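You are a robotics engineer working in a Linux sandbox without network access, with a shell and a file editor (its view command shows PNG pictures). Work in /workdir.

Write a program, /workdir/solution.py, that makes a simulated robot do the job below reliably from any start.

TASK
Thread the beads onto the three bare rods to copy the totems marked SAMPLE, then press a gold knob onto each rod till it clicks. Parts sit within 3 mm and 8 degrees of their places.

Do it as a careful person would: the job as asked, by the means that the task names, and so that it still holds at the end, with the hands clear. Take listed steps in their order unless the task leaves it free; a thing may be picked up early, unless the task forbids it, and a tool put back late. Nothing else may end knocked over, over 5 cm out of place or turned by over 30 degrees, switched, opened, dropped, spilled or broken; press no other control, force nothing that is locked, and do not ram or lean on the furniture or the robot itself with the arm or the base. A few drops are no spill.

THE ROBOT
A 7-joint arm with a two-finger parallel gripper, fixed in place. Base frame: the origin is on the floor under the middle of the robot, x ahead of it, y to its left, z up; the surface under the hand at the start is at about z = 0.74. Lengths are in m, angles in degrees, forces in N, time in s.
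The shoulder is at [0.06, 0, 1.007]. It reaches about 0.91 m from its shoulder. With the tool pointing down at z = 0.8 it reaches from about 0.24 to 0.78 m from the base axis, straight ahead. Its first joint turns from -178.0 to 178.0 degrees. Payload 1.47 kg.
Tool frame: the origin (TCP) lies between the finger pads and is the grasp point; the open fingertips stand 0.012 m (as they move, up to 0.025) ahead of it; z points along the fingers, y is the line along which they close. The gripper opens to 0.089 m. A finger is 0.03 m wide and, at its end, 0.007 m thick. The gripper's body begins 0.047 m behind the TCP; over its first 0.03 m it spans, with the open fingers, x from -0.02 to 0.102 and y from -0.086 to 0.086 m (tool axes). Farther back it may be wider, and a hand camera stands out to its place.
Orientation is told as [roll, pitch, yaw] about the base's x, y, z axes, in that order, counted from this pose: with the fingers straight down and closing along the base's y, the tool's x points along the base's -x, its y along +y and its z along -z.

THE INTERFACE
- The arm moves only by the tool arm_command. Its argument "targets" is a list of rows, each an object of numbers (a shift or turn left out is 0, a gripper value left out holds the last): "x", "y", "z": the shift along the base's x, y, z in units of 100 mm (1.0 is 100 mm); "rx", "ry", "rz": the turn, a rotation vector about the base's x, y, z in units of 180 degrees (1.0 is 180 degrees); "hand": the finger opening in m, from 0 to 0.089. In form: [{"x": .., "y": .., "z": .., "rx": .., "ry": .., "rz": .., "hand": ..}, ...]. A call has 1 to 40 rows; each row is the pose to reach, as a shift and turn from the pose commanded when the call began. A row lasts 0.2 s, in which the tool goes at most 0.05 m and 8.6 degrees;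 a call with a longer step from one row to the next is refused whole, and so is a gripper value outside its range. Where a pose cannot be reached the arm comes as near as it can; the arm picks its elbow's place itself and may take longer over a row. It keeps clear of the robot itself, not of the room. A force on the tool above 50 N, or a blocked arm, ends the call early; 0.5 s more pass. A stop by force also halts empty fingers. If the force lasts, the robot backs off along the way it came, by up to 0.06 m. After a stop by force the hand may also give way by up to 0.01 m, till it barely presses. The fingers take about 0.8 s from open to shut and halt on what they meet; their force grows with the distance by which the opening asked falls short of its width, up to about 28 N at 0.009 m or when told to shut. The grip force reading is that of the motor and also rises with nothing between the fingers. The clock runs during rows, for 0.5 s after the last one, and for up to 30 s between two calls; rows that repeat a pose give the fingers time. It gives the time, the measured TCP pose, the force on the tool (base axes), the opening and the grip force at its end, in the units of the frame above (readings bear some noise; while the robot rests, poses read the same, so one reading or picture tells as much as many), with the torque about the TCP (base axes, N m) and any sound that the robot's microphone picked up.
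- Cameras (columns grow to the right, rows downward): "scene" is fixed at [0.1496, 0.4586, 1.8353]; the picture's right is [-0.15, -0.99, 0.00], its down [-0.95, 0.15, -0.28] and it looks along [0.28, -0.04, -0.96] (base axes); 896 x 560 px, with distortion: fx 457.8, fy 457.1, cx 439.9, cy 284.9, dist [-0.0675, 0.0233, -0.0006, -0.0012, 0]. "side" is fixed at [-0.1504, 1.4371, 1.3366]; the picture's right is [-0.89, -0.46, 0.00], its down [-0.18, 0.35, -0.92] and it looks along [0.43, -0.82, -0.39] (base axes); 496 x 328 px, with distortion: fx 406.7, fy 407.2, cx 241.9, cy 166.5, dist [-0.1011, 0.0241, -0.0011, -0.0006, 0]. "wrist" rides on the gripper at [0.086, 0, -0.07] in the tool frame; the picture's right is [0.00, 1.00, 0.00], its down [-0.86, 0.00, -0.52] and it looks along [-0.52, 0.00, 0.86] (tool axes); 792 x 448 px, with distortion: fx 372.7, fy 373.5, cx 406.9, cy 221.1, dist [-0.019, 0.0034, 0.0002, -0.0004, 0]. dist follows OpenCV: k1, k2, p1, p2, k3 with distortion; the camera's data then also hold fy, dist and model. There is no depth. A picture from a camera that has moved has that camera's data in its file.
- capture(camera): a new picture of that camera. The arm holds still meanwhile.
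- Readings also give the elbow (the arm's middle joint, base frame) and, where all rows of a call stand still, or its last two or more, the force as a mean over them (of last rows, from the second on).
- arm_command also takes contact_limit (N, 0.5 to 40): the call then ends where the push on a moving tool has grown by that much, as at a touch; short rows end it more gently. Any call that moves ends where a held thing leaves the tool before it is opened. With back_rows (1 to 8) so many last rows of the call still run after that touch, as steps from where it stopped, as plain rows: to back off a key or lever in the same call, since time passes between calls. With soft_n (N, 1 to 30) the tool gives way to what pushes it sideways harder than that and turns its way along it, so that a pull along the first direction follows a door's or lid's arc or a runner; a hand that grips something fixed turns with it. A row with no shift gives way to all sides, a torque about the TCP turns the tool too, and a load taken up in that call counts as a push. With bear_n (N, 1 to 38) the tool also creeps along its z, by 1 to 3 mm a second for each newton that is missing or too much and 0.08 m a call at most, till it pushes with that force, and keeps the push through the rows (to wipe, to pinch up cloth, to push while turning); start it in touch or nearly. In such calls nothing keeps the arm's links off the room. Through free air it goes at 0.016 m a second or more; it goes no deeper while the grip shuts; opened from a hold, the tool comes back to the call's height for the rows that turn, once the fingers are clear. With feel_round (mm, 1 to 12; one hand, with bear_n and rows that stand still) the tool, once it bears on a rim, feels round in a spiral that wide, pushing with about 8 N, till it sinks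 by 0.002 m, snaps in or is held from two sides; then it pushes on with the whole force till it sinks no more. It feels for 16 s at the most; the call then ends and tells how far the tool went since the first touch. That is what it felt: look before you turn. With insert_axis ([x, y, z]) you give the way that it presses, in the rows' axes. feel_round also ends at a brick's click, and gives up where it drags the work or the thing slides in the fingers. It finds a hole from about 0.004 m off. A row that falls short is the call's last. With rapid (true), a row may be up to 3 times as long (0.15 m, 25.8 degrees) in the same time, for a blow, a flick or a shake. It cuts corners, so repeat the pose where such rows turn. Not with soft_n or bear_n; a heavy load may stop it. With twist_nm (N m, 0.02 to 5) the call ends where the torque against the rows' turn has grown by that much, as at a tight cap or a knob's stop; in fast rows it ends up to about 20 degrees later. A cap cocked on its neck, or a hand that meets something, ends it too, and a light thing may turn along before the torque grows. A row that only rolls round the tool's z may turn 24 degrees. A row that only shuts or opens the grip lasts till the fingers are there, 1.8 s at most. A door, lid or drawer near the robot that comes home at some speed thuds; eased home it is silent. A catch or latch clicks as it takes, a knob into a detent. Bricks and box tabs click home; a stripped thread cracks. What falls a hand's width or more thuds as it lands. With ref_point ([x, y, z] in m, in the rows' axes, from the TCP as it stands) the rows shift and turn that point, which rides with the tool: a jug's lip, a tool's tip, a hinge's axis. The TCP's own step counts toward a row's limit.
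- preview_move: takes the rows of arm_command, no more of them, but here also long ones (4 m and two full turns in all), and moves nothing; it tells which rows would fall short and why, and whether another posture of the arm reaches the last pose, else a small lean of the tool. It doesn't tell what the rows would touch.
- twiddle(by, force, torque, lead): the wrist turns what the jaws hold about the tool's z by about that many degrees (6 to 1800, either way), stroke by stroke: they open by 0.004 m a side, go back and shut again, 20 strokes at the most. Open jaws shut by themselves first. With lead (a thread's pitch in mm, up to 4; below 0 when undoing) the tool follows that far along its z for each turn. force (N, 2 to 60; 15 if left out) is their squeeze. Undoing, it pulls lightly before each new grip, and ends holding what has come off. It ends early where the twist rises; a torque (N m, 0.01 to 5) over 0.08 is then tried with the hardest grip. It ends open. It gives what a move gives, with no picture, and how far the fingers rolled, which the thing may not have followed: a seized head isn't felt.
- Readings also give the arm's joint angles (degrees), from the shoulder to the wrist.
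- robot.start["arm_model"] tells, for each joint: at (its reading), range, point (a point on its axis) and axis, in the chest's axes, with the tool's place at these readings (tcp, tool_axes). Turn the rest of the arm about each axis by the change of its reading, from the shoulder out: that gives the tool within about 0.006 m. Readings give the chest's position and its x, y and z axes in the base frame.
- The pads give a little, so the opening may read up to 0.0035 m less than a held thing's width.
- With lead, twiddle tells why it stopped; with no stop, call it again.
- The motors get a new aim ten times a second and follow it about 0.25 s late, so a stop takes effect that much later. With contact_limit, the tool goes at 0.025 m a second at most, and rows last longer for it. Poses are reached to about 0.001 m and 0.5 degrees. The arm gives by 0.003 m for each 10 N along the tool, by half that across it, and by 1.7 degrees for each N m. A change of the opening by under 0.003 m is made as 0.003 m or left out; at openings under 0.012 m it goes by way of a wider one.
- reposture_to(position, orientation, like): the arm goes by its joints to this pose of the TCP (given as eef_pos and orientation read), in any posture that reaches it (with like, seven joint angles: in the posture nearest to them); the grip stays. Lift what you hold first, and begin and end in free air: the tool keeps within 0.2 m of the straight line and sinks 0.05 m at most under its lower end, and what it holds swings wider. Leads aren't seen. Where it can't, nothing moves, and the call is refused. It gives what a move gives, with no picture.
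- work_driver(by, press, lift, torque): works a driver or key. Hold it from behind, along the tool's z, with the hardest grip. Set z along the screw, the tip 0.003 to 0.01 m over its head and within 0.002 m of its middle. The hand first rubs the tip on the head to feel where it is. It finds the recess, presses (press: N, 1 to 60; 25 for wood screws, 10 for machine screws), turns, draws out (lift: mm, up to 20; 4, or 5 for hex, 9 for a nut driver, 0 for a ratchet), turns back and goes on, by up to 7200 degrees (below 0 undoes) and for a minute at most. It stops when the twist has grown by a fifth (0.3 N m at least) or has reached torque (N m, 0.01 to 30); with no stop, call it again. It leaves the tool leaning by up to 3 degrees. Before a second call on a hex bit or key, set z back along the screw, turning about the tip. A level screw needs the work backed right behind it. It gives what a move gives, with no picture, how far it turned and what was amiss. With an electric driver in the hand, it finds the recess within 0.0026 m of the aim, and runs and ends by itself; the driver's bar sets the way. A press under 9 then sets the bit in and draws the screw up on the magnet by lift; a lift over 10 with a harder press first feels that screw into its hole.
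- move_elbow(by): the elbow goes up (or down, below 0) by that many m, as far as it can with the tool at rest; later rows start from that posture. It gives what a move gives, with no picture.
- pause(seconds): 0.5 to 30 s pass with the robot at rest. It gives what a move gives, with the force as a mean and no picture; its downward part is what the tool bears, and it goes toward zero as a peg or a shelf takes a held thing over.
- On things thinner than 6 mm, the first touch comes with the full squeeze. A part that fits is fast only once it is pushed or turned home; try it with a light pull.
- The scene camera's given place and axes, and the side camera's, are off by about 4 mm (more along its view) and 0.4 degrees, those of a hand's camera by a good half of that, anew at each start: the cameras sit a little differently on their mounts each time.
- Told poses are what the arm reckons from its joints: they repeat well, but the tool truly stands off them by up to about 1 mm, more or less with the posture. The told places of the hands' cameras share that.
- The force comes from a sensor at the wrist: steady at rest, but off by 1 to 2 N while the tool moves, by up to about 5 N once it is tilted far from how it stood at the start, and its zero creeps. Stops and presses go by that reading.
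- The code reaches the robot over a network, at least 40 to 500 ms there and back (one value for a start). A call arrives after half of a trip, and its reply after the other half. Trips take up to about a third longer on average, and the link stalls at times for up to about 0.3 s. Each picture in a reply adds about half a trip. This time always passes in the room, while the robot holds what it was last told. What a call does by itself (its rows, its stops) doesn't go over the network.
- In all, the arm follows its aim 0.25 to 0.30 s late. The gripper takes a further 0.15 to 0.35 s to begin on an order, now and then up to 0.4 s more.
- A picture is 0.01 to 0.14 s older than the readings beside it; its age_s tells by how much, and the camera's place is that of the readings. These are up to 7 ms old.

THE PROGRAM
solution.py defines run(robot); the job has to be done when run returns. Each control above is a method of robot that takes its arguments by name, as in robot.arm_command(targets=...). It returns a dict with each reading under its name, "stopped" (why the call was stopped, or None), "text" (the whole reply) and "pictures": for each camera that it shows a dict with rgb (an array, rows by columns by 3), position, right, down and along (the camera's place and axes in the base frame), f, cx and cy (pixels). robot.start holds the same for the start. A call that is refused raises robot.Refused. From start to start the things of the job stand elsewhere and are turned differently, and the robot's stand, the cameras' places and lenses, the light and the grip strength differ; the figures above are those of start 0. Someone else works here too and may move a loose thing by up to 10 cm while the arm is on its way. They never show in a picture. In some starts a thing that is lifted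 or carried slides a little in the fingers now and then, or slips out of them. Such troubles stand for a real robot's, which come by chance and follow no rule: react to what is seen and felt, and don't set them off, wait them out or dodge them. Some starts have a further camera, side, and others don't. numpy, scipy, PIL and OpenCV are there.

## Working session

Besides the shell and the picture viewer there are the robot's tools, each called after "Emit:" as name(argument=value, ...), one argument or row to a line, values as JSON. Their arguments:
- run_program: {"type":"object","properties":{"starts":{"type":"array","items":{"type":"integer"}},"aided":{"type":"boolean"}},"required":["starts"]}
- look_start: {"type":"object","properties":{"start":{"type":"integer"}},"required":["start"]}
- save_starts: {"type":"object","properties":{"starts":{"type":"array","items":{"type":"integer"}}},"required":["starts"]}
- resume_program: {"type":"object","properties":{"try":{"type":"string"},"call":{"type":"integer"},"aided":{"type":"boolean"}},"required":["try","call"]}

Start 0 reads:
clock: 0.0
eef_pos: [0.2624, 0.2727, 1.0189]
orientation: [0.0, 0.0, 0.0]
ft_force: [0.0, 0.0, 0.0]
torque: [0.0, 0.0, 0.0]
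gripper_width: 0.0888
grip_force: 0.0
joint angles: [53.3, -27.1, 0.1, 134.1, 0.0, 73.0, -126.6]
elbow: [0.0081, -0.0689, 1.2919]
chest position: [-0.0, -0.0, 1.007]
chest axes: [[1.0, 0.0, 0.0], [0.0, 1.0, 0.0], [0.0, 0.0, 1.0]]
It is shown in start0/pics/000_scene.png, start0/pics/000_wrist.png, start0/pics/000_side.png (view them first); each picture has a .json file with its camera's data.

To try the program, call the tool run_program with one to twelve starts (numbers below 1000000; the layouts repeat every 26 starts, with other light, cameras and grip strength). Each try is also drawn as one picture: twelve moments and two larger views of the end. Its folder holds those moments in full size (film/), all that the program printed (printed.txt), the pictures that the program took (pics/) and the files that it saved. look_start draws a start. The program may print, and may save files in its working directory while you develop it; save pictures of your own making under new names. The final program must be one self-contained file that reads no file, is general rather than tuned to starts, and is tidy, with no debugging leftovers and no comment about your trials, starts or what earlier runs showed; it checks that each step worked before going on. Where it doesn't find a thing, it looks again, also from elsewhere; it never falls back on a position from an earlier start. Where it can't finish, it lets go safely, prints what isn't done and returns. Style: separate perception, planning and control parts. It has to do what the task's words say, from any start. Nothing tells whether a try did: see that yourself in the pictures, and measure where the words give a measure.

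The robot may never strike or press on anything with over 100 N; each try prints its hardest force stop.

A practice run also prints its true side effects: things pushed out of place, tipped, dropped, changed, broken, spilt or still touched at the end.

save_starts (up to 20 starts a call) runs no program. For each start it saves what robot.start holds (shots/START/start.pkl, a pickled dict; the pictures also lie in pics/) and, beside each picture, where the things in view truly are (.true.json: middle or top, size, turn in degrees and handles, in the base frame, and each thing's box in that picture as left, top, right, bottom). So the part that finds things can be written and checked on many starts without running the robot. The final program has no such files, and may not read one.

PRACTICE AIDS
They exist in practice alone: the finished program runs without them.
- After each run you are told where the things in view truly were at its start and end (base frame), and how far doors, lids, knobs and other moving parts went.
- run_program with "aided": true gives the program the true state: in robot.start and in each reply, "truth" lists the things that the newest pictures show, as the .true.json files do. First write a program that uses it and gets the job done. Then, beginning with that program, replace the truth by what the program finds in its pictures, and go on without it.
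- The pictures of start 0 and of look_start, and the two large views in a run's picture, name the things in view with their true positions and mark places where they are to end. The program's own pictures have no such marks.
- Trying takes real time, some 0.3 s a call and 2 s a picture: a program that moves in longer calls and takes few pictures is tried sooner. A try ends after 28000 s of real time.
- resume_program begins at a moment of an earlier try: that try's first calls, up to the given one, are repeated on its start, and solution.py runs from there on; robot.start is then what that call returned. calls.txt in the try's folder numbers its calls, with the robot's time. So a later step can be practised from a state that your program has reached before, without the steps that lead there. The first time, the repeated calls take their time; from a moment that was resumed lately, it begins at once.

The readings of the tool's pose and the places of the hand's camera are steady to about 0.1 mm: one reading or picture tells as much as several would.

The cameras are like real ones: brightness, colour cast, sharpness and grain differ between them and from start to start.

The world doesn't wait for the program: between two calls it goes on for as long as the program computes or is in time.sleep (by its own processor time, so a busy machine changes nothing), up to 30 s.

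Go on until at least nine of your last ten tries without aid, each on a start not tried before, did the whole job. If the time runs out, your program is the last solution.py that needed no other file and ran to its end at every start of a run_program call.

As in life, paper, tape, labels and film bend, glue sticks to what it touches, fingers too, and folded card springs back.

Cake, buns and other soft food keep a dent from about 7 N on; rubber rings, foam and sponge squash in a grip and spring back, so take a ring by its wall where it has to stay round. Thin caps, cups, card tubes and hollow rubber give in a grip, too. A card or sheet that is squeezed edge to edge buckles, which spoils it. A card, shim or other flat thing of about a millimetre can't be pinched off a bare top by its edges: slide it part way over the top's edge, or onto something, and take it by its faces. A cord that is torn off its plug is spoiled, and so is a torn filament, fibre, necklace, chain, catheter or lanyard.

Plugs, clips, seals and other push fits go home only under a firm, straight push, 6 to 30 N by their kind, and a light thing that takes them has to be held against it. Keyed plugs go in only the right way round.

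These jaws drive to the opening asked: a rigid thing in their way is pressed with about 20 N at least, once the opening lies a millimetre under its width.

```bash
cd /workdir; ls -laR . | head -50; nproc; free -g; python3 -c "import cv2, numpy, scipy; print(cv2.__version__, numpy.__version__, scipy.__version__)"; cat start0/pics/*.json
```

```text
.:
total 16
drwxr-xr-x  4 agent agent 4096 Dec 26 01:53 .
drwxr-xr-x 22 root  root  4096 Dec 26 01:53 ..
drwxr-xr-x  2 agent agent 4096 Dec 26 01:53 pics
drwxr-xr-x  3 agent agent 4096 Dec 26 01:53 start0

./pics:
total 8
drwxr-xr-x 2 agent agent 4096 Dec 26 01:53 .
drwxr-xr-x 4 agent agent 4096 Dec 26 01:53 ..

./start0:
total 12
drwxr-xr-x 3 agent agent 4096 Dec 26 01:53 .
drwxr-xr-x 4 agent agent 4096 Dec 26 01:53 ..
drwxr-xr-x 2 agent agent 4096 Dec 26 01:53 pics

./start0/pics:
total 1240
drwxr-xr-x 2 agent agent   4096 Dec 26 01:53 .
drwxr-xr-x 3 agent agent   4096 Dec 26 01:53 ..
-rw-r--r-- 1 agent agent    276 Jan  1  1970 000_scene.json
-rw-r--r-- 1 agent agent 580893 Jan  1  1970 000_scene.png
-rw-r--r-- 1 agent agent    278 Jan  1  1970 000_side.json
-rw-r--r-- 1 agent agent 261258 Jan  1  1970 000_side.png
-rw-r--r-- 1 agent agent    274 Jan  1  1970 000_wrist.json
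-rw-r--r-- 1 agent agent 405411 Jan  1  1970 000_wrist.png
2
               total        used        free      shared  buff/cache   available
Mem:               3           0           3           0           0           3
Swap:              0           0           0
4.12.0 2.3.5 1.16.1
{"position": [0.1496, 0.4586, 1.8353], "right": [-0.1542, -0.988, 0.0], "down": [-0.9489, 0.148, -0.2788], "along": [0.2755, -0.043, -0.9603], "f": 457.8, "cx": 439.9, "cy": 284.9, "fy": 457.1, "dist": [-0.0675, 0.0233, -0.0006, -0.0012, 0], "model": "radial", "age_s": 0.042}{"position": [-0.1504, 1.4371, 1.3366], "right": [-0.887, -0.4617, 0.0], "down": [-0.1801, 0.346, -0.9208], "along": [0.4251, -0.8168, -0.3901], "f": 406.7, "cx": 241.9, "cy": 166.5, "fy": 407.2, "dist": [-0.1011, 0.0241, -0.0011, -0.0006, 0], "model": "radial", "age_s": 0.045}{"position": [0.1775, 0.2728, 1.0891], "right": [0.0004, 1.0, -0.0016], "down": [0.8557, 0.0005, 0.5175], "along": [0.5175, -0.0015, -0.8556], "f": 372.7, "cx": 406.9, "cy": 221.1, "fy": 373.5, "dist": [-0.019, 0.0034, 0.0002, -0.0004, 0], "model": "radial", "age_s": 0.033}
```

View /workdir/start0/pics/000_scene.png

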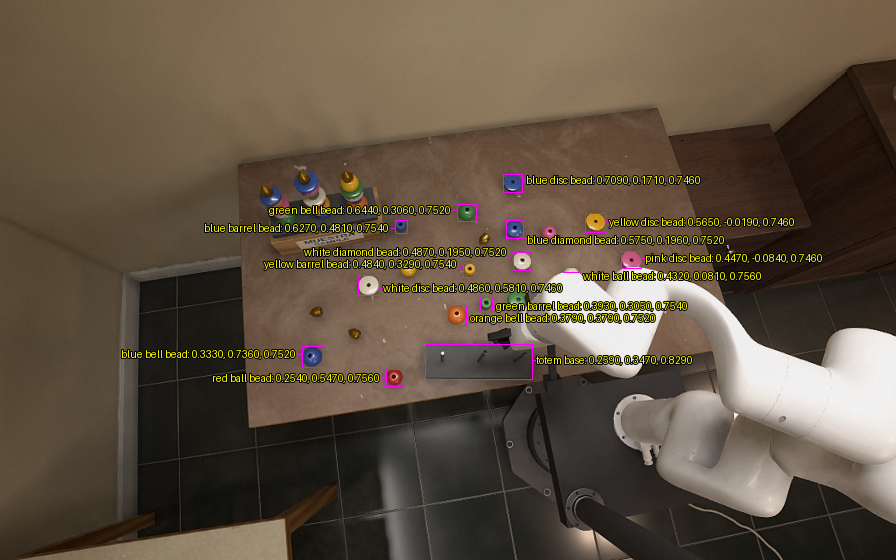

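View /workdir/start0/pics/000_wrist.png

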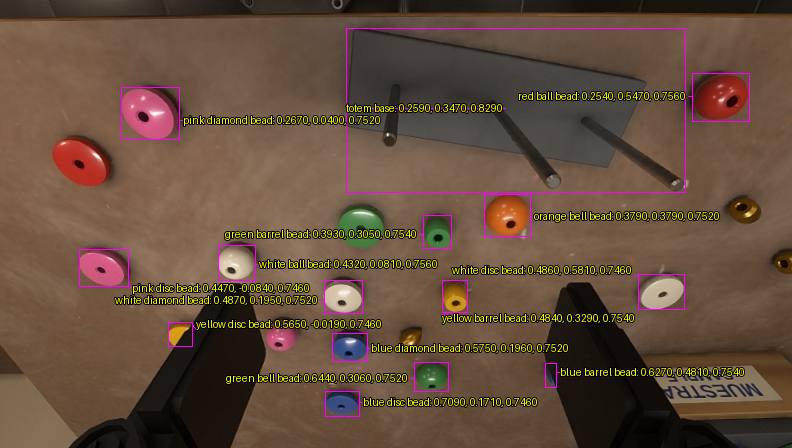

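View /workdir/start0/pics/000_side.png

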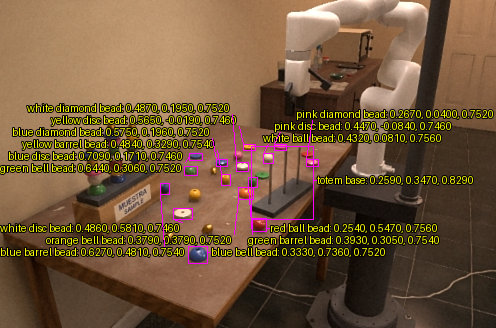

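Emit:
save_starts(
  starts=[0,1,2,3,4,5,6,7,8,9,10,11,12],
)

```text
shots/0: start.pkl, pics/000_scene.true.json, pics/000_wrist.true.json, pics/000_side.true.json
shots/1: start.pkl, pics/000_scene.true.json, pics/000_wrist.true.json, pics/000_side.true.json
shots/2: start.pkl, pics/000_scene.true.json, pics/000_wrist.true.json, pics/000_side.true.json
shots/3: start.pkl, pics/000_scene.true.json, pics/000_wrist.true.json, pics/000_side.true.json
shots/4: start.pkl, pics/000_scene.true.json, pics/000_wrist.true.json, pics/000_side.true.json
shots/5: start.pkl, pics/000_scene.true.json, pics/000_wrist.true.json, pics/000_side.true.json
shots/6: start.pkl, pics/000_scene.true.json, pics/000_wrist.true.json, pics/000_side.true.json
shots/7: start.pkl, pics/000_scene.true.json, pics/000_wrist.true.json, pics/000_side.true.json
shots/8: start.pkl, pics/000_scene.true.json, pics/000_wrist.true.json, pics/000_side.true.json
shots/9: start.pkl, pics/000_scene.true.json, pics/000_wrist.true.json, pics/000_side.true.json
shots/10: start.pkl, pics/000_scene.true.json, pics/000_wrist.true.json, pics/000_side.true.json
shots/11: start.pkl, pics/000_scene.true.json, pics/000_wrist.true.json, pics/000_side.true.json
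shots/12: start.pkl, pics/000_scene.true.json, pics/000_wrist.true.json, pics/000_side.true.json
```

Emit:
look_start(
  start=1,
)

```text
clock: 0.0
eef_pos: [0.4723, 0.2476, 1.0704]
orientation: [0.0, 0.0, 0.0]
ft_force: [0.0, 0.0, 0.0]
torque: [0.0, 0.0, 0.0]
gripper_width: 0.0888
grip_force: 0.0
joint angles: [28.1, 0.4, 2.9, 99.5, 0.0, 80.1, -149.0]
elbow: [0.1071, 0.0281, 1.3]
chest position: [0.0, -0.0001, 1.007]
chest axes: [[1.0, -0.0002, 0.0], [0.0002, 1.0, 0.0], [0.0, 0.0, 1.0]]
pictures: runs/002_start1/pics/000_scene.png, runs/002_start1/pics/000_wrist.png, runs/002_start1/pics/000_side.png
```

```bash
cd /workdir; ls -R shots/0 runs; cat shots/0/pics/000_scene.true.json; python3 -c "
import pickle
s=pickle.load(open('shots/0/start.pkl','rb'))
for k,v in s.items():
    if k=='pictures':
        for c,p in v.items(): print(c,{a:(b.shape if hasattr(b,'shape') and a=='rgb' else b) for a,b in p.items()})
    else: print(k,v)
"
```

```text
runs:
002_start1

runs/002_start1:
pics

runs/002_start1/pics:
000_scene.json
000_scene.png
000_side.json
000_side.png
000_wrist.json
000_wrist.png

shots/0:
pics
start.pkl

shots/0/pics:
000_scene.json
000_scene.png
000_scene.true.json
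000_side.json
000_side.png
000_side.true.json
000_wrist.json
000_wrist.png
000_wrist.true.json
{"time_s": 0.0, "things": [{"name": "totem base", "centre": [0.259, 0.347, 0.829], "size": [0.25, 0.08, 0.178], "yaw": 81.0, "tilt": 0, "foot_top_z": [0.74, 0.918], "box": [425, 344, 532, 379]}, {"name": "green bell bead", "centre": [0.644, 0.306, 0.752], "size": [0.048, 0.048, 0.024], "yaw": -106.0, "tilt": 0, "foot_top_z": [0.74, 0.764], "box": [457, 204, 476, 221]}, {"name": "white ball bead", "centre": [0.432, 0.081, 0.756], "size": [0.039, 0.039, 0.032], "yaw": -72.0, "tilt": 0, "foot_top_z": [0.74, 0.772], "box": [563, 267, 579, 272]}, {"name": "pink disc bead", "centre": [0.447, -0.084, 0.746], "size": [0.052, 0.052, 0.012], "yaw": -81.0, "tilt": 0, "foot_top_z": [0.74, 0.752], "box": [621, 251, 641, 268]}, {"name": "yellow barrel bead", "centre": [0.484, 0.329, 0.754], "size": [0.03, 0.03, 0.028], "yaw": -8.0, "tilt": 0, "foot_top_z": [0.74, 0.768], "box": [463, 263, 475, 277]}, {"name": "blue diamond bead", "centre": [0.575, 0.196, 0.752], "size": [0.045, 0.045, 0.024], "yaw": 24.0, "tilt": 0, "foot_top_z": [0.74, 0.764], "box": [506, 220, 523, 238]}, {"name": "blue bell bead", "centre": [0.333, 0.736, 0.752], "size": [0.048, 0.048, 0.024], "yaw": -78.0, "tilt": 0, "foot_top_z": [0.74, 0.764], "box": [302, 346, 323, 367]}, {"name": "yellow disc bead", "centre": [0.565, -0.019, 0.746], "size": [0.052, 0.052, 0.012], "yaw": -13.0, "tilt": 0, "foot_top_z": [0.74, 0.752], "box": [585, 213, 605, 232]}, {"name": "red ball bead", "centre": [0.254, 0.547, 0.756], "size": [0.039, 0.039, 0.032], "yaw": -101.0, "tilt": 0, "foot_top_z": [0.74, 0.772], "box": [386, 369, 403, 386]}, {"name": "white disc bead", "centre": [0.486, 0.581, 0.746], "size": [0.052, 0.052, 0.012], "yaw": 5.0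, "tilt": 0, "foot_top_z": [0.74, 0.752], "box": [358, 275, 379, 295]}, {"name": "green barrel bead", "centre": [0.393, 0.305, 0.754], "size": [0.03, 0.03, 0.028], "yaw": -90.0, "tilt": 0, "foot_top_z": [0.74, 0.768], "box": [480, 297, 492, 311]}, {"name": "pink diamond bead", "centre": [0.267, 0.04, 0.752], "size": [0.045, 0.045, 0.024], "yaw": -62.0, "tilt": 0, "foot_top_z": [0.74, 0.764]}, {"name": "blue disc bead", "centre": [0.709, 0.171, 0.746], "size": [0.052, 0.052, 0.012], "yaw": 121.0, "tilt": 0, "foot_top_z": [0.74, 0.752], "box": [503, 174, 522, 192]}, {"name": "orange bell bead", "centre": [0.379, 0.379, 0.752], "size": [0.048, 0.048, 0.024], "yaw": 54.0, "tilt": 0, "foot_top_z": [0.74, 0.764], "box": [447, 305, 466, 325]}, {"name": "blue barrel bead", "centre": [0.627, 0.481, 0.754], "size": [0.03, 0.03, 0.028], "yaw": 74.0, "tilt": 0, "foot_top_z": [0.74, 0.768], "box": [395, 220, 407, 233]}, {"name": "white diamond bead", "centre": [0.487, 0.195, 0.752], "size": [0.045, 0.045, 0.024], "yaw": -71.0, "tilt": 0, "foot_top_z": [0.74, 0.764], "box": [513, 252, 531, 270]}]}stopped None
text clock: 0.0
eef_pos: [0.2624, 0.2727, 1.0189]
orientation: [0.0, 0.0, 0.0]
ft_force: [0.0, 0.0, 0.0]
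torque: [0.0, 0.0, 0.0]
gripper_width: 0.0888
grip_force: 0.0
joint angles: [53.3, -27.1, 0.1, 134.1, 0.0, 73.0, -126.6]
elbow: [0.0081, -0.0689, 1.2919]
chest position: [-0.0, -0.0, 1.007]
chest axes: [[1.0, 0.0, 0.0], [0.0, 1.0, 0.0], [0.0, 0.0, 1.0]]
clock 0.0
eef_pos [0.2624, 0.2727, 1.0189]
orientation [0.0, 0.0, 0.0]
ft_force [0.0, 0.0, 0.0]
torque [0.0, 0.0, 0.0]
gripper_width 0.0888
grip_force 0.0
joint angles [53.3, -27.1, 0.1, 134.1, 0.0, 73.0, -126.6]
elbow [0.0081, -0.0689, 1.2919]
chest position [-0.0, -0.0, 1.007]
chest axes [[1.0, 0.0, 0.0], [0.0, 1.0, 0.0], [0.0, 0.0, 1.0]]
scene {'position': array([0.1496, 0.4586, 1.8353]), 'right': array([-0.1542, -0.988 ,  0.    ]), 'down': array([-0.9489,  0.148 , -0.2788]), 'along': array([ 0.2755, -0.043 , -0.9603]), 'f': 457.8, 'cx': 439.9, 'cy': 284.9, 'fy': 457.1, 'dist': array([-0.0675,  0.0233, -0.0006, -0.0012,  0.    ]), 'model': 'radial', 'age_s': 0.042, 'rgb': (560, 896, 3)}
wrist {'position': array([0.1775, 0.2728, 1.0891]), 'right': array([ 4.0e-04,  1.0e+00, -1.6e-03]), 'down': array([8.557e-01, 5.000e-04, 5.175e-01]), 'along': array([ 0.5175, -0.0015, -0.8556]), 'f': 372.7, 'cx': 406.9, 'cy': 221.1, 'fy': 373.5, 'dist': array([-0.019 ,  0.0034,  0.0002, -0.0004,  0.    ]), 'model': 'radial', 'age_s': 0.033, 'rgb': (448, 792, 3)}
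side {'position': array([-0.1504,  1.4371,  1.3366]), 'right': array([-0.887 , -0.4617,  0.    ]), 'down': array([-0.1801,  0.346 , -0.9208]), 'along': array([ 0.4251, -0.8168, -0.3901]), 'f': 406.7, 'cx': 241.9, 'cy': 166.5, 'fy': 407.2, 'dist': array([-0.1011,  0.0241, -0.0011, -0.0006,  0.    ]), 'model': 'radial', 'age_s': 0.045, 'rgb': (328, 496, 3)}
arm_model {'at': [53.28, -27.08, 0.11, 134.13, 0.03, 72.95, -126.63], 'range': [[-175.0, 175.0], [-116.0, 118.0], [-175.0, 175.0], [-3.0, 181.0], [-175.0, 175.0], [-95.0, 178.0], [-175.0, 175.0]], 'point': [[0.06, 0.0, 0.0], [0.06, 0.0, 0.0], [-0.0197, -0.1069, 0.2609], [0.0081, -0.0694, 0.2848], [0.217, 0.2117, 0.2585], [0.217, 0.2117, 0.2585], [0.2624, 0.2726, 0.1615]], 'axis': [[0.0, 0.0, 1.0], [-0.8016, 0.5979, 0.0], [-0.2721, -0.3649, 0.8904], [-0.8026, 0.5965, -0.0009], [0.5705, 0.7672, -0.2932], [-0.8025, 0.5966, -0.0004], [0.0003, -0.0003, -1.0]], 'slides': [False, False, False, False, False, False, False], 'tcp': [0.2624, 0.2726, 0.0117], 'tool_axes': [[-1.0, 0.0001, -0.0003], [0.0001, 1.0, -0.0003], [0.0003, -0.0003, -1.0]]}
```

Emit:
save_starts(
  starts=[13,14,15,16,17,18,19,20,21,22,23,24,25],
)

```text
shots/13: start.pkl, pics/000_scene.true.json, pics/000_wrist.true.json, pics/000_side.true.json
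shots/14: start.pkl, pics/000_scene.true.json, pics/000_wrist.true.json, pics/000_side.true.json
shots/15: start.pkl, pics/000_scene.true.json, pics/000_wrist.true.json, pics/000_side.true.json
shots/16: start.pkl, pics/000_scene.true.json, pics/000_wrist.true.json, pics/000_side.true.json
shots/17: start.pkl, pics/000_scene.true.json, pics/000_wrist.true.json, pics/000_side.true.json
shots/18: start.pkl, pics/000_scene.true.json, pics/000_wrist.true.json, pics/000_side.true.json
shots/19: start.pkl, pics/000_scene.true.json, pics/000_wrist.true.json, pics/000_side.true.json
shots/20: start.pkl, pics/000_scene.true.json, pics/000_wrist.true.json, pics/000_side.true.json
shots/21: start.pkl, pics/000_scene.true.json, pics/000_wrist.true.json, pics/000_side.true.json
shots/22: start.pkl, pics/000_scene.true.json, pics/000_wrist.true.json, pics/000_side.true.json
shots/23: start.pkl, pics/000_scene.true.json, pics/000_wrist.true.json, pics/000_side.true.json
shots/24: start.pkl, pics/000_scene.true.json, pics/000_wrist.true.json, pics/000_side.true.json
shots/25: start.pkl, pics/000_scene.true.json, pics/000_wrist.true.json, pics/000_side.true.json
```

View /workdir/runs/002_start1/pics/000_scene.png

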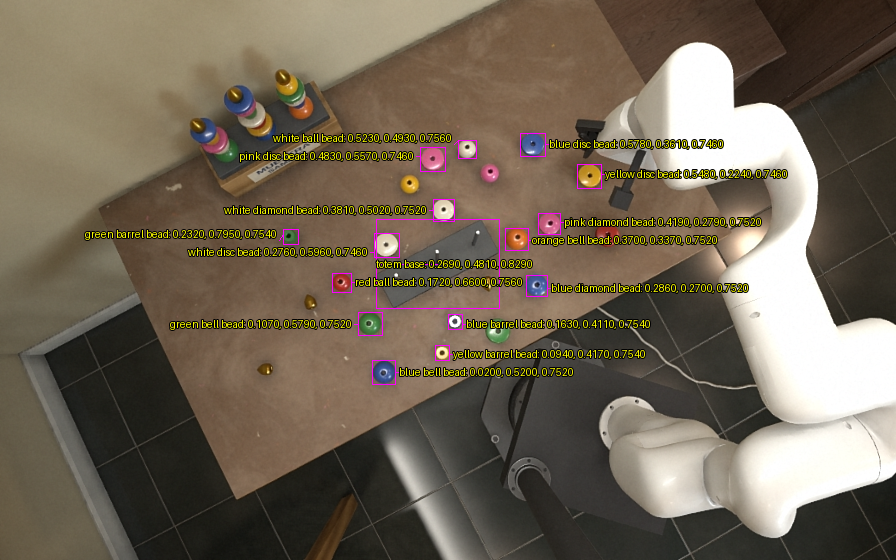

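```bash
cd /workdir; mkdir -p tmp; cat > tmp/mont.py <<'E'
import pickle, numpy as np, cv2, json
for g in range(0,26,6):
    ims=[]
    for s in range(g,min(g+6,26)):
        st=pickle.load(open(f'shots/{s}/start.pkl','rb'))
        im=st['pictures']['scene']['rgb'][:,:,::-1].copy()
        cv2.putText(im,str(s),(10,30),0,1,(0,255,255),2)
        ims.append(im)
        print(s, st['eef_pos'], st['orientation'], list(st['pictures']), {c:(p['rgb'].shape,p['f']) for c,p in st['pictures'].items()}, st['pictures']['scene']['position'])
    while len(ims)<6: ims.append(np.zeros_like(ims[0]))
    ims=[cv2.resize(i,(896,560)) for i in ims]
    cv2.imwrite(f'tmp/m{g}.png',np.vstack([np.hstack(ims[i:i+2]) for i in (0,2,4)]))
E
python3 tmp/mont.py
python3 - <<'E'
import json,glob,collections
for s in range(26):
    t=json.load(open(f'/workdir/shots/{s}/pics/000_scene.true.json'))['things']
    print(s,len(t),[ (x['name'],x['centre'],x['size'],x['yaw']) for x in t if 'bead' not in x['name']], sorted(x['name'].replace(' bead','') for x in t if 'bead' in x['name']))
E
```

```text
0 [0.2624, 0.2727, 1.0189] [0.0, 0.0, 0.0] ['scene', 'wrist', 'side'] {'scene': ((560, 896, 3), 457.8), 'wrist': ((448, 792, 3), 372.7), 'side': ((328, 496, 3), 406.7)} [0.1496 0.4586 1.8353]
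1 [0.4723, 0.2476, 1.0704] [0.0, 0.0, 0.0] ['scene', 'wrist', 'side'] {'scene': ((560, 896, 3), 545.8), 'wrist': ((448, 792, 3), 372.7), 'side': ((328, 496, 3), 350.0)} [0.1264 0.428  1.8854]
2 [-0.0958, 0.4092, 1.0589] [0.0, 0.0, -0.1] ['scene', 'wrist', 'side'] {'scene': ((560, 896, 3), 517.2), 'wrist': ((448, 792, 3), 372.7), 'side': ((328, 496, 3), 377.3)} [0.1412 0.2554 1.8145]
3 [0.0718, 0.4866, 1.0267] [0.0, 0.0, 0.0] ['scene', 'wrist', 'side'] {'scene': ((560, 896, 3), 480.7), 'wrist': ((448, 792, 3), 372.7), 'side': ((328, 496, 3), 334.2)} [0.2428 0.5324 1.8219]
4 [0.451, 0.105, 1.0321] [0.0, 0.0, -0.1] ['scene', 'wrist', 'side'] {'scene': ((560, 896, 3), 602.4), 'wrist': ((448, 792, 3), 372.7), 'side': ((328, 496, 3), 343.5)} [0.7986 0.0475 1.7684]
5 [0.3672, 0.3869, 1.0751] [0.0, 0.2, -0.1] ['scene', 'wrist', 'side'] {'scene': ((560, 896, 3), 631.9), 'wrist': ((448, 792, 3), 372.7), 'side': ((328, 496, 3), 370.5)} [0.7023 0.137  1.7675]
6 [0.194, 0.3893, 1.087] [0.0, 0.0, -0.1] ['scene', 'wrist', 'side'] {'scene': ((560, 896, 3), 529.6), 'wrist': ((448, 792, 3), 372.7), 'side': ((328, 496, 3), 376.4)} [ 0.3825 -0.0304  1.7757]
7 [0.4414, -0.1385, 1.0446] [0.0, 0.0, 0.0] ['scene', 'wrist', 'side'] {'scene': ((560, 896, 3), 430.9), 'wrist': ((448, 792, 3), 372.7), 'side': ((328, 496, 3), 406.7)} [0.5974 0.2207 1.836 ]
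8 [0.4321, 0.3136, 1.0542] [-0.1, 0.0, 0.0] ['scene', 'wrist', 'side'] {'scene': ((560, 896, 3), 390.0), 'wrist': ((448, 792, 3), 372.7), 'side': ((328, 496, 3), 378.0)} [0.3475 0.1356 1.8657]
9 [0.2837, 0.2707, 1.0281] [0.0, 0.0, 0.1] ['scene', 'wrist', 'side'] {'scene': ((560, 896, 3), 510.0), 'wrist': ((448, 792, 3), 372.7), 'side': ((328, 496, 3), 347.7)} [0.3564 0.2692 1.819 ]
10 [0.4704, 0.2521, 0.9871] [-0.1, 0.0, 0.0] ['scene', 'wrist', 'side'] {'scene': ((560, 896, 3), 511.9), 'wrist': ((448, 792, 3), 372.7), 'side': ((328, 496, 3), 406.7)} [-0.0765  0.459   1.7869]
11 [0.4232, 0.1095, 1.0265] [0.1, 0.0, 0.0] ['scene', 'wrist', 'side'] {'scene': ((560, 896, 3), 469.6), 'wrist': ((448, 792, 3), 372.7), 'side': ((328, 496, 3), 381.9)} [ 0.4423 -0.0889  1.7918]
12 [0.1831, 0.3224, 1.0218] [0.0, 0.2, -0.1] ['scene', 'wrist', 'side'] {'scene': ((560, 896, 3), 558.1), 'wrist': ((448, 792, 3), 372.7), 'side': ((328, 496, 3), 389.8)} [0.3183 0.1471 1.7723]
13 [0.4677, -0.2575, 1.0141] [0.0, 0.0, 0.0] ['scene', 'wrist', 'side'] {'scene': ((560, 896, 3), 584.6), 'wrist': ((448, 792, 3), 372.7), 'side': ((328, 496, 3), 379.4)} [0.224  0.1824 1.747 ]
14 [0.3551, -0.3756, 1.0927] [0.0, 0.0, 0.0] ['scene', 'wrist', 'side'] {'scene': ((560, 896, 3), 546.8), 'wrist': ((448, 792, 3), 372.7), 'side': ((328, 496, 3), 381.6)} [ 0.3867 -0.0268  1.7951]
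15 [0.4502, 0.1069, 1.0173] [0.0, 0.0, -0.1] ['scene', 'wrist', 'side'] {'scene': ((560, 896, 3), 573.6), 'wrist': ((448, 792, 3), 372.7), 'side': ((328, 496, 3), 345.0)} [ 0.6293 -0.1746  1.7787]
16 [0.3047, 0.4159, 1.0852] [0.0, 0.0, 0.0] ['scene', 'wrist', 'side'] {'scene': ((560, 896, 3), 510.3), 'wrist': ((448, 792, 3), 372.7), 'side': ((328, 496, 3), 362.7)} [0.5696 0.6072 1.7732]
17 [0.3997, 0.3541, 1.0759] [0.0, 0.0, 0.0] ['scene', 'wrist', 'side'] {'scene': ((560, 896, 3), 504.7), 'wrist': ((448, 792, 3), 372.7), 'side': ((328, 496, 3), 406.7)} [0.0362 0.5073 1.8059]
18 [0.4359, -0.1548, 1.0013] [-0.1, 0.0, 0.0] ['scene', 'wrist', 'side'] {'scene': ((560, 896, 3), 557.6), 'wrist': ((448, 792, 3), 372.7), 'side': ((328, 496, 3), 406.7)} [0.2995 0.555  1.8079]
19 [0.3157, 0.3574, 1.0614] [0.0, 0.1, -0.1] ['scene', 'wrist', 'side'] {'scene': ((560, 896, 3), 544.7), 'wrist': ((448, 792, 3), 372.7), 'side': ((328, 496, 3), 356.6)} [ 0.4598 -0.0991  1.8291]
20 [0.3701, 0.3822, 1.0495] [0.0, -0.1, 0.0] ['scene', 'wrist', 'side'] {'scene': ((560, 896, 3), 715.3), 'wrist': ((448, 792, 3), 372.7), 'side': ((328, 496, 3), 370.7)} [0.157  0.1767 2.1822]
21 [0.4512, 0.1046, 1.0132] [0.0, 0.0, 0.0] ['scene', 'wrist', 'side'] {'scene': ((560, 896, 3), 715.3), 'wrist': ((448, 792, 3), 372.7), 'side': ((328, 496, 3), 345.3)} [0.7878 0.1336 1.8554]
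22 [0.3439, 0.2553, 0.991] [0.0, 0.0, 0.0] ['scene', 'wrist', 'side'] {'scene': ((560, 896, 3), 584.7), 'wrist': ((448, 792, 3), 372.7), 'side': ((328, 496, 3), 389.6)} [0.2285 0.0118 1.8116]
23 [0.1837, 0.3842, 1.0103] [0.0, 0.0, 0.0] ['scene', 'wrist', 'side'] {'scene': ((560, 896, 3), 489.0), 'wrist': ((448, 792, 3), 372.7), 'side': ((328, 496, 3), 406.7)} [0.4606 0.4021 1.8489]
24 [0.3902, 0.146, 1.0437] [0.0, -0.1, 0.0] ['scene', 'wrist', 'side'] {'scene': ((560, 896, 3), 712.7), 'wrist': ((448, 792, 3), 372.7), 'side': ((328, 496, 3), 359.0)} [0.1172 0.0541 2.1641]
25 [0.3834, 0.2597, 1.061] [-0.1, -0.1, -0.1] ['scene', 'wrist', 'side'] {'scene': ((560, 896, 3), 665.7), 'wrist': ((448, 792, 3), 372.7), 'side': ((328, 496, 3), 383.5)} [0.052  0.3108 1.7806]
0 16 [('totem base', [0.259, 0.347, 0.829], [0.25, 0.08, 0.178], 81.0)] ['blue barrel', 'blue bell', 'blue diamond', 'blue disc', 'green barrel', 'green bell', 'orange bell', 'pink diamond', 'pink disc', 'red ball', 'white ball', 'white diamond', 'white disc', 'yellow barrel', 'yellow disc']
1 16 [('totem base', [0.269, 0.481, 0.829], [0.25, 0.08, 0.178], -45.0)] ['blue barrel', 'blue bell', 'blue diamond', 'blue disc', 'green barrel', 'green bell', 'orange bell', 'pink diamond', 'pink disc', 'red ball', 'white ball', 'white diamond', 'white disc', 'yellow barrel', 'yellow disc']
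2 16 [('totem base', [0.34, 0.481, 0.829], [0.25, 0.08, 0.178], -45.0)] ['blue barrel', 'blue bell', 'blue diamond', 'blue disc', 'green barrel', 'green bell', 'orange bell', 'pink diamond', 'pink disc', 'red ball', 'white ball', 'white diamond', 'white disc', 'yellow barrel', 'yellow disc']
3 16 [('totem base', [0.386, 0.49, 0.829], [0.25, 0.08, 0.178], -137.0)] ['blue barrel', 'blue bell', 'blue diamond', 'blue disc', 'green barrel', 'green bell', 'orange bell', 'pink diamond', 'pink disc', 'red ball', 'white ball', 'white diamond', 'white disc', 'yellow barrel', 'yellow disc']
4 16 [('totem base', [0.475, 0.042, 0.829], [0.25, 0.08, 0.178], -89.0)] ['blue barrel', 'blue bell', 'blue diamond', 'blue disc', 'green barrel', 'green bell', 'orange bell', 'pink diamond', 'pink disc', 'red ball', 'white ball', 'white diamond', 'white disc', 'yellow barrel', 'yellow disc']
5 16 [('totem base', [0.437, 0.3, 0.829], [0.25, 0.08, 0.178], -88.0)] ['blue barrel', 'blue bell', 'blue diamond', 'blue disc', 'green barrel', 'green bell', 'orange bell', 'pink diamond', 'pink disc', 'red ball', 'white ball', 'white diamond', 'white disc', 'yellow barrel', 'yellow disc']
6 16 [('totem base', [0.398, 0.375, 0.829], [0.25, 0.08, 0.178], 121.0)] ['blue barrel', 'blue bell', 'blue diamond', 'blue disc', 'green barrel', 'green bell', 'orange bell', 'pink diamond', 'pink disc', 'red ball', 'white ball', 'white diamond', 'white disc', 'yellow barrel', 'yellow disc']
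7 16 [('totem base', [0.539, 0.088, 0.829], [0.25, 0.08, 0.178], -89.0)] ['blue barrel', 'blue bell', 'blue diamond', 'blue disc', 'green barrel', 'green bell', 'orange bell', 'pink diamond', 'pink disc', 'red ball', 'white ball', 'white diamond', 'white disc', 'yellow barrel', 'yellow disc']
8 16 [('totem base', [0.737, 0.215, 0.829], [0.25, 0.08, 0.178], -136.0)] ['blue barrel', 'blue bell', 'blue diamond', 'blue disc', 'green barrel', 'green bell', 'orange bell', 'pink diamond', 'pink disc', 'red ball', 'white ball', 'white diamond', 'white disc', 'yellow barrel', 'yellow disc']
9 16 [('totem base', [0.398, 0.411, 0.829], [0.25, 0.08, 0.178], 133.0)] ['blue barrel', 'blue bell', 'blue diamond', 'blue disc', 'green barrel', 'green bell', 'orange bell', 'pink diamond', 'pink disc', 'red ball', 'white ball', 'white diamond', 'white disc', 'yellow barrel', 'yellow disc']
10 16 [('totem base', [0.27, 0.457, 0.829], [0.25, 0.08, 0.178], -39.0)] ['blue barrel', 'blue bell', 'blue diamond', 'blue disc', 'green barrel', 'green bell', 'orange bell', 'pink diamond', 'pink disc', 'red ball', 'white ball', 'white diamond', 'white disc', 'yellow barrel', 'yellow disc']
11 16 [('totem base', [0.508, 0.167, 0.829], [0.25, 0.08, 0.178], -99.0)] ['blue barrel', 'blue bell', 'blue diamond', 'blue disc', 'green barrel', 'green bell', 'orange bell', 'pink diamond', 'pink disc', 'red ball', 'white ball', 'white diamond', 'white disc', 'yellow barrel', 'yellow disc']
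12 16 [('totem base', [0.298, 0.351, 0.829], [0.25, 0.08, 0.178], -133.0)] ['blue barrel', 'blue bell', 'blue diamond', 'blue disc', 'green barrel', 'green bell', 'orange bell', 'pink diamond', 'pink disc', 'red ball', 'white ball', 'white diamond', 'white disc', 'yellow barrel', 'yellow disc']
13 16 [('totem base', [0.464, 0.124, 0.829], [0.25, 0.08, 0.178], 176.0)] ['blue barrel', 'blue bell', 'blue diamond', 'blue disc', 'green barrel', 'green bell', 'orange bell', 'pink diamond', 'pink disc', 'red ball', 'white ball', 'white diamond', 'white disc', 'yellow barrel', 'yellow disc']
14 16 [('totem base', [0.556, -0.026, 0.829], [0.25, 0.08, 0.178], 5.0)] ['blue barrel', 'blue bell', 'blue diamond', 'blue disc', 'green barrel', 'green bell', 'orange bell', 'pink diamond', 'pink disc', 'red ball', 'white ball', 'white diamond', 'white disc', 'yellow barrel', 'yellow disc']
15 16 [('totem base', [0.48, 0.05, 0.829], [0.25, 0.08, 0.178], -90.0)] ['blue barrel', 'blue bell', 'blue diamond', 'blue disc', 'green barrel', 'green bell', 'orange bell', 'pink diamond', 'pink disc', 'red ball', 'white ball', 'white diamond', 'white disc', 'yellow barrel', 'yellow disc']
16 16 [('totem base', [0.417, 0.333, 0.829], [0.25, 0.08, 0.178], -81.0)] ['blue barrel', 'blue bell', 'blue diamond', 'blue disc', 'green barrel', 'green bell', 'orange bell', 'pink diamond', 'pink disc', 'red ball', 'white ball', 'white diamond', 'white disc', 'yellow barrel', 'yellow disc']
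17 16 [('totem base', [0.377, 0.516, 0.829], [0.25, 0.08, 0.178], -108.0)] ['blue barrel', 'blue bell', 'blue diamond', 'blue disc', 'green barrel', 'green bell', 'orange bell', 'pink diamond', 'pink disc', 'red ball', 'white ball', 'white diamond', 'white disc', 'yellow barrel', 'yellow disc']
18 16 [('totem base', [0.441, 0.213, 0.829], [0.25, 0.08, 0.178], -92.0)] ['blue barrel', 'blue bell', 'blue diamond', 'blue disc', 'green barrel', 'green bell', 'orange bell', 'pink diamond', 'pink disc', 'red ball', 'white ball', 'white diamond', 'white disc', 'yellow barrel', 'yellow disc']
19 16 [('totem base', [0.53, 0.1, 0.829], [0.25, 0.08, 0.178], -90.0)] ['blue barrel', 'blue bell', 'blue diamond', 'blue disc', 'green barrel', 'green bell', 'orange bell', 'pink diamond', 'pink disc', 'red ball', 'white ball', 'white diamond', 'white disc', 'yellow barrel', 'yellow disc']
20 16 [('totem base', [0.381, 0.305, 0.829], [0.25, 0.08, 0.178], 49.0)] ['blue barrel', 'blue bell', 'blue diamond', 'blue disc', 'green barrel', 'green bell', 'orange bell', 'pink diamond', 'pink disc', 'red ball', 'white ball', 'white diamond', 'white disc', 'yellow barrel', 'yellow disc']
21 16 [('totem base', [0.48, 0.05, 0.829], [0.25, 0.08, 0.178], -90.0)] ['blue barrel', 'blue bell', 'blue diamond', 'blue disc', 'green barrel', 'green bell', 'orange bell', 'pink diamond', 'pink disc', 'red ball', 'white ball', 'white diamond', 'white disc', 'yellow barrel', 'yellow disc']
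22 16 [('totem base', [0.732, -0.118, 0.829], [0.25, 0.08, 0.178], -3.0)] ['blue barrel', 'blue bell', 'blue diamond', 'blue disc', 'green barrel', 'green bell', 'orange bell', 'pink diamond', 'pink disc', 'red ball', 'white ball', 'white diamond', 'white disc', 'yellow barrel', 'yellow disc']
23 16 [('totem base', [0.499, 0.266, 0.829], [0.25, 0.08, 0.178], -52.0)] ['blue barrel', 'blue bell', 'blue diamond', 'blue disc', 'green barrel', 'green bell', 'orange bell', 'pink diamond', 'pink disc', 'red ball', 'white ball', 'white diamond', 'white disc', 'yellow barrel', 'yellow disc']
24 16 [('totem base', [0.53, 0.1, 0.829], [0.25, 0.08, 0.178], -90.0)] ['blue barrel', 'blue bell', 'blue diamond', 'blue disc', 'green barrel', 'green bell', 'orange bell', 'pink diamond', 'pink disc', 'red ball', 'white ball', 'white diamond', 'white disc', 'yellow barrel', 'yellow disc']
25 16 [('totem base', [0.343, 0.368, 0.829], [0.25, 0.08, 0.178], -43.0)] ['blue barrel', 'blue bell', 'blue diamond', 'blue disc', 'green barrel', 'green bell', 'orange bell', 'pink diamond', 'pink disc', 'red ball', 'white ball', 'white diamond', 'white disc', 'yellow barrel', 'yellow disc']
```

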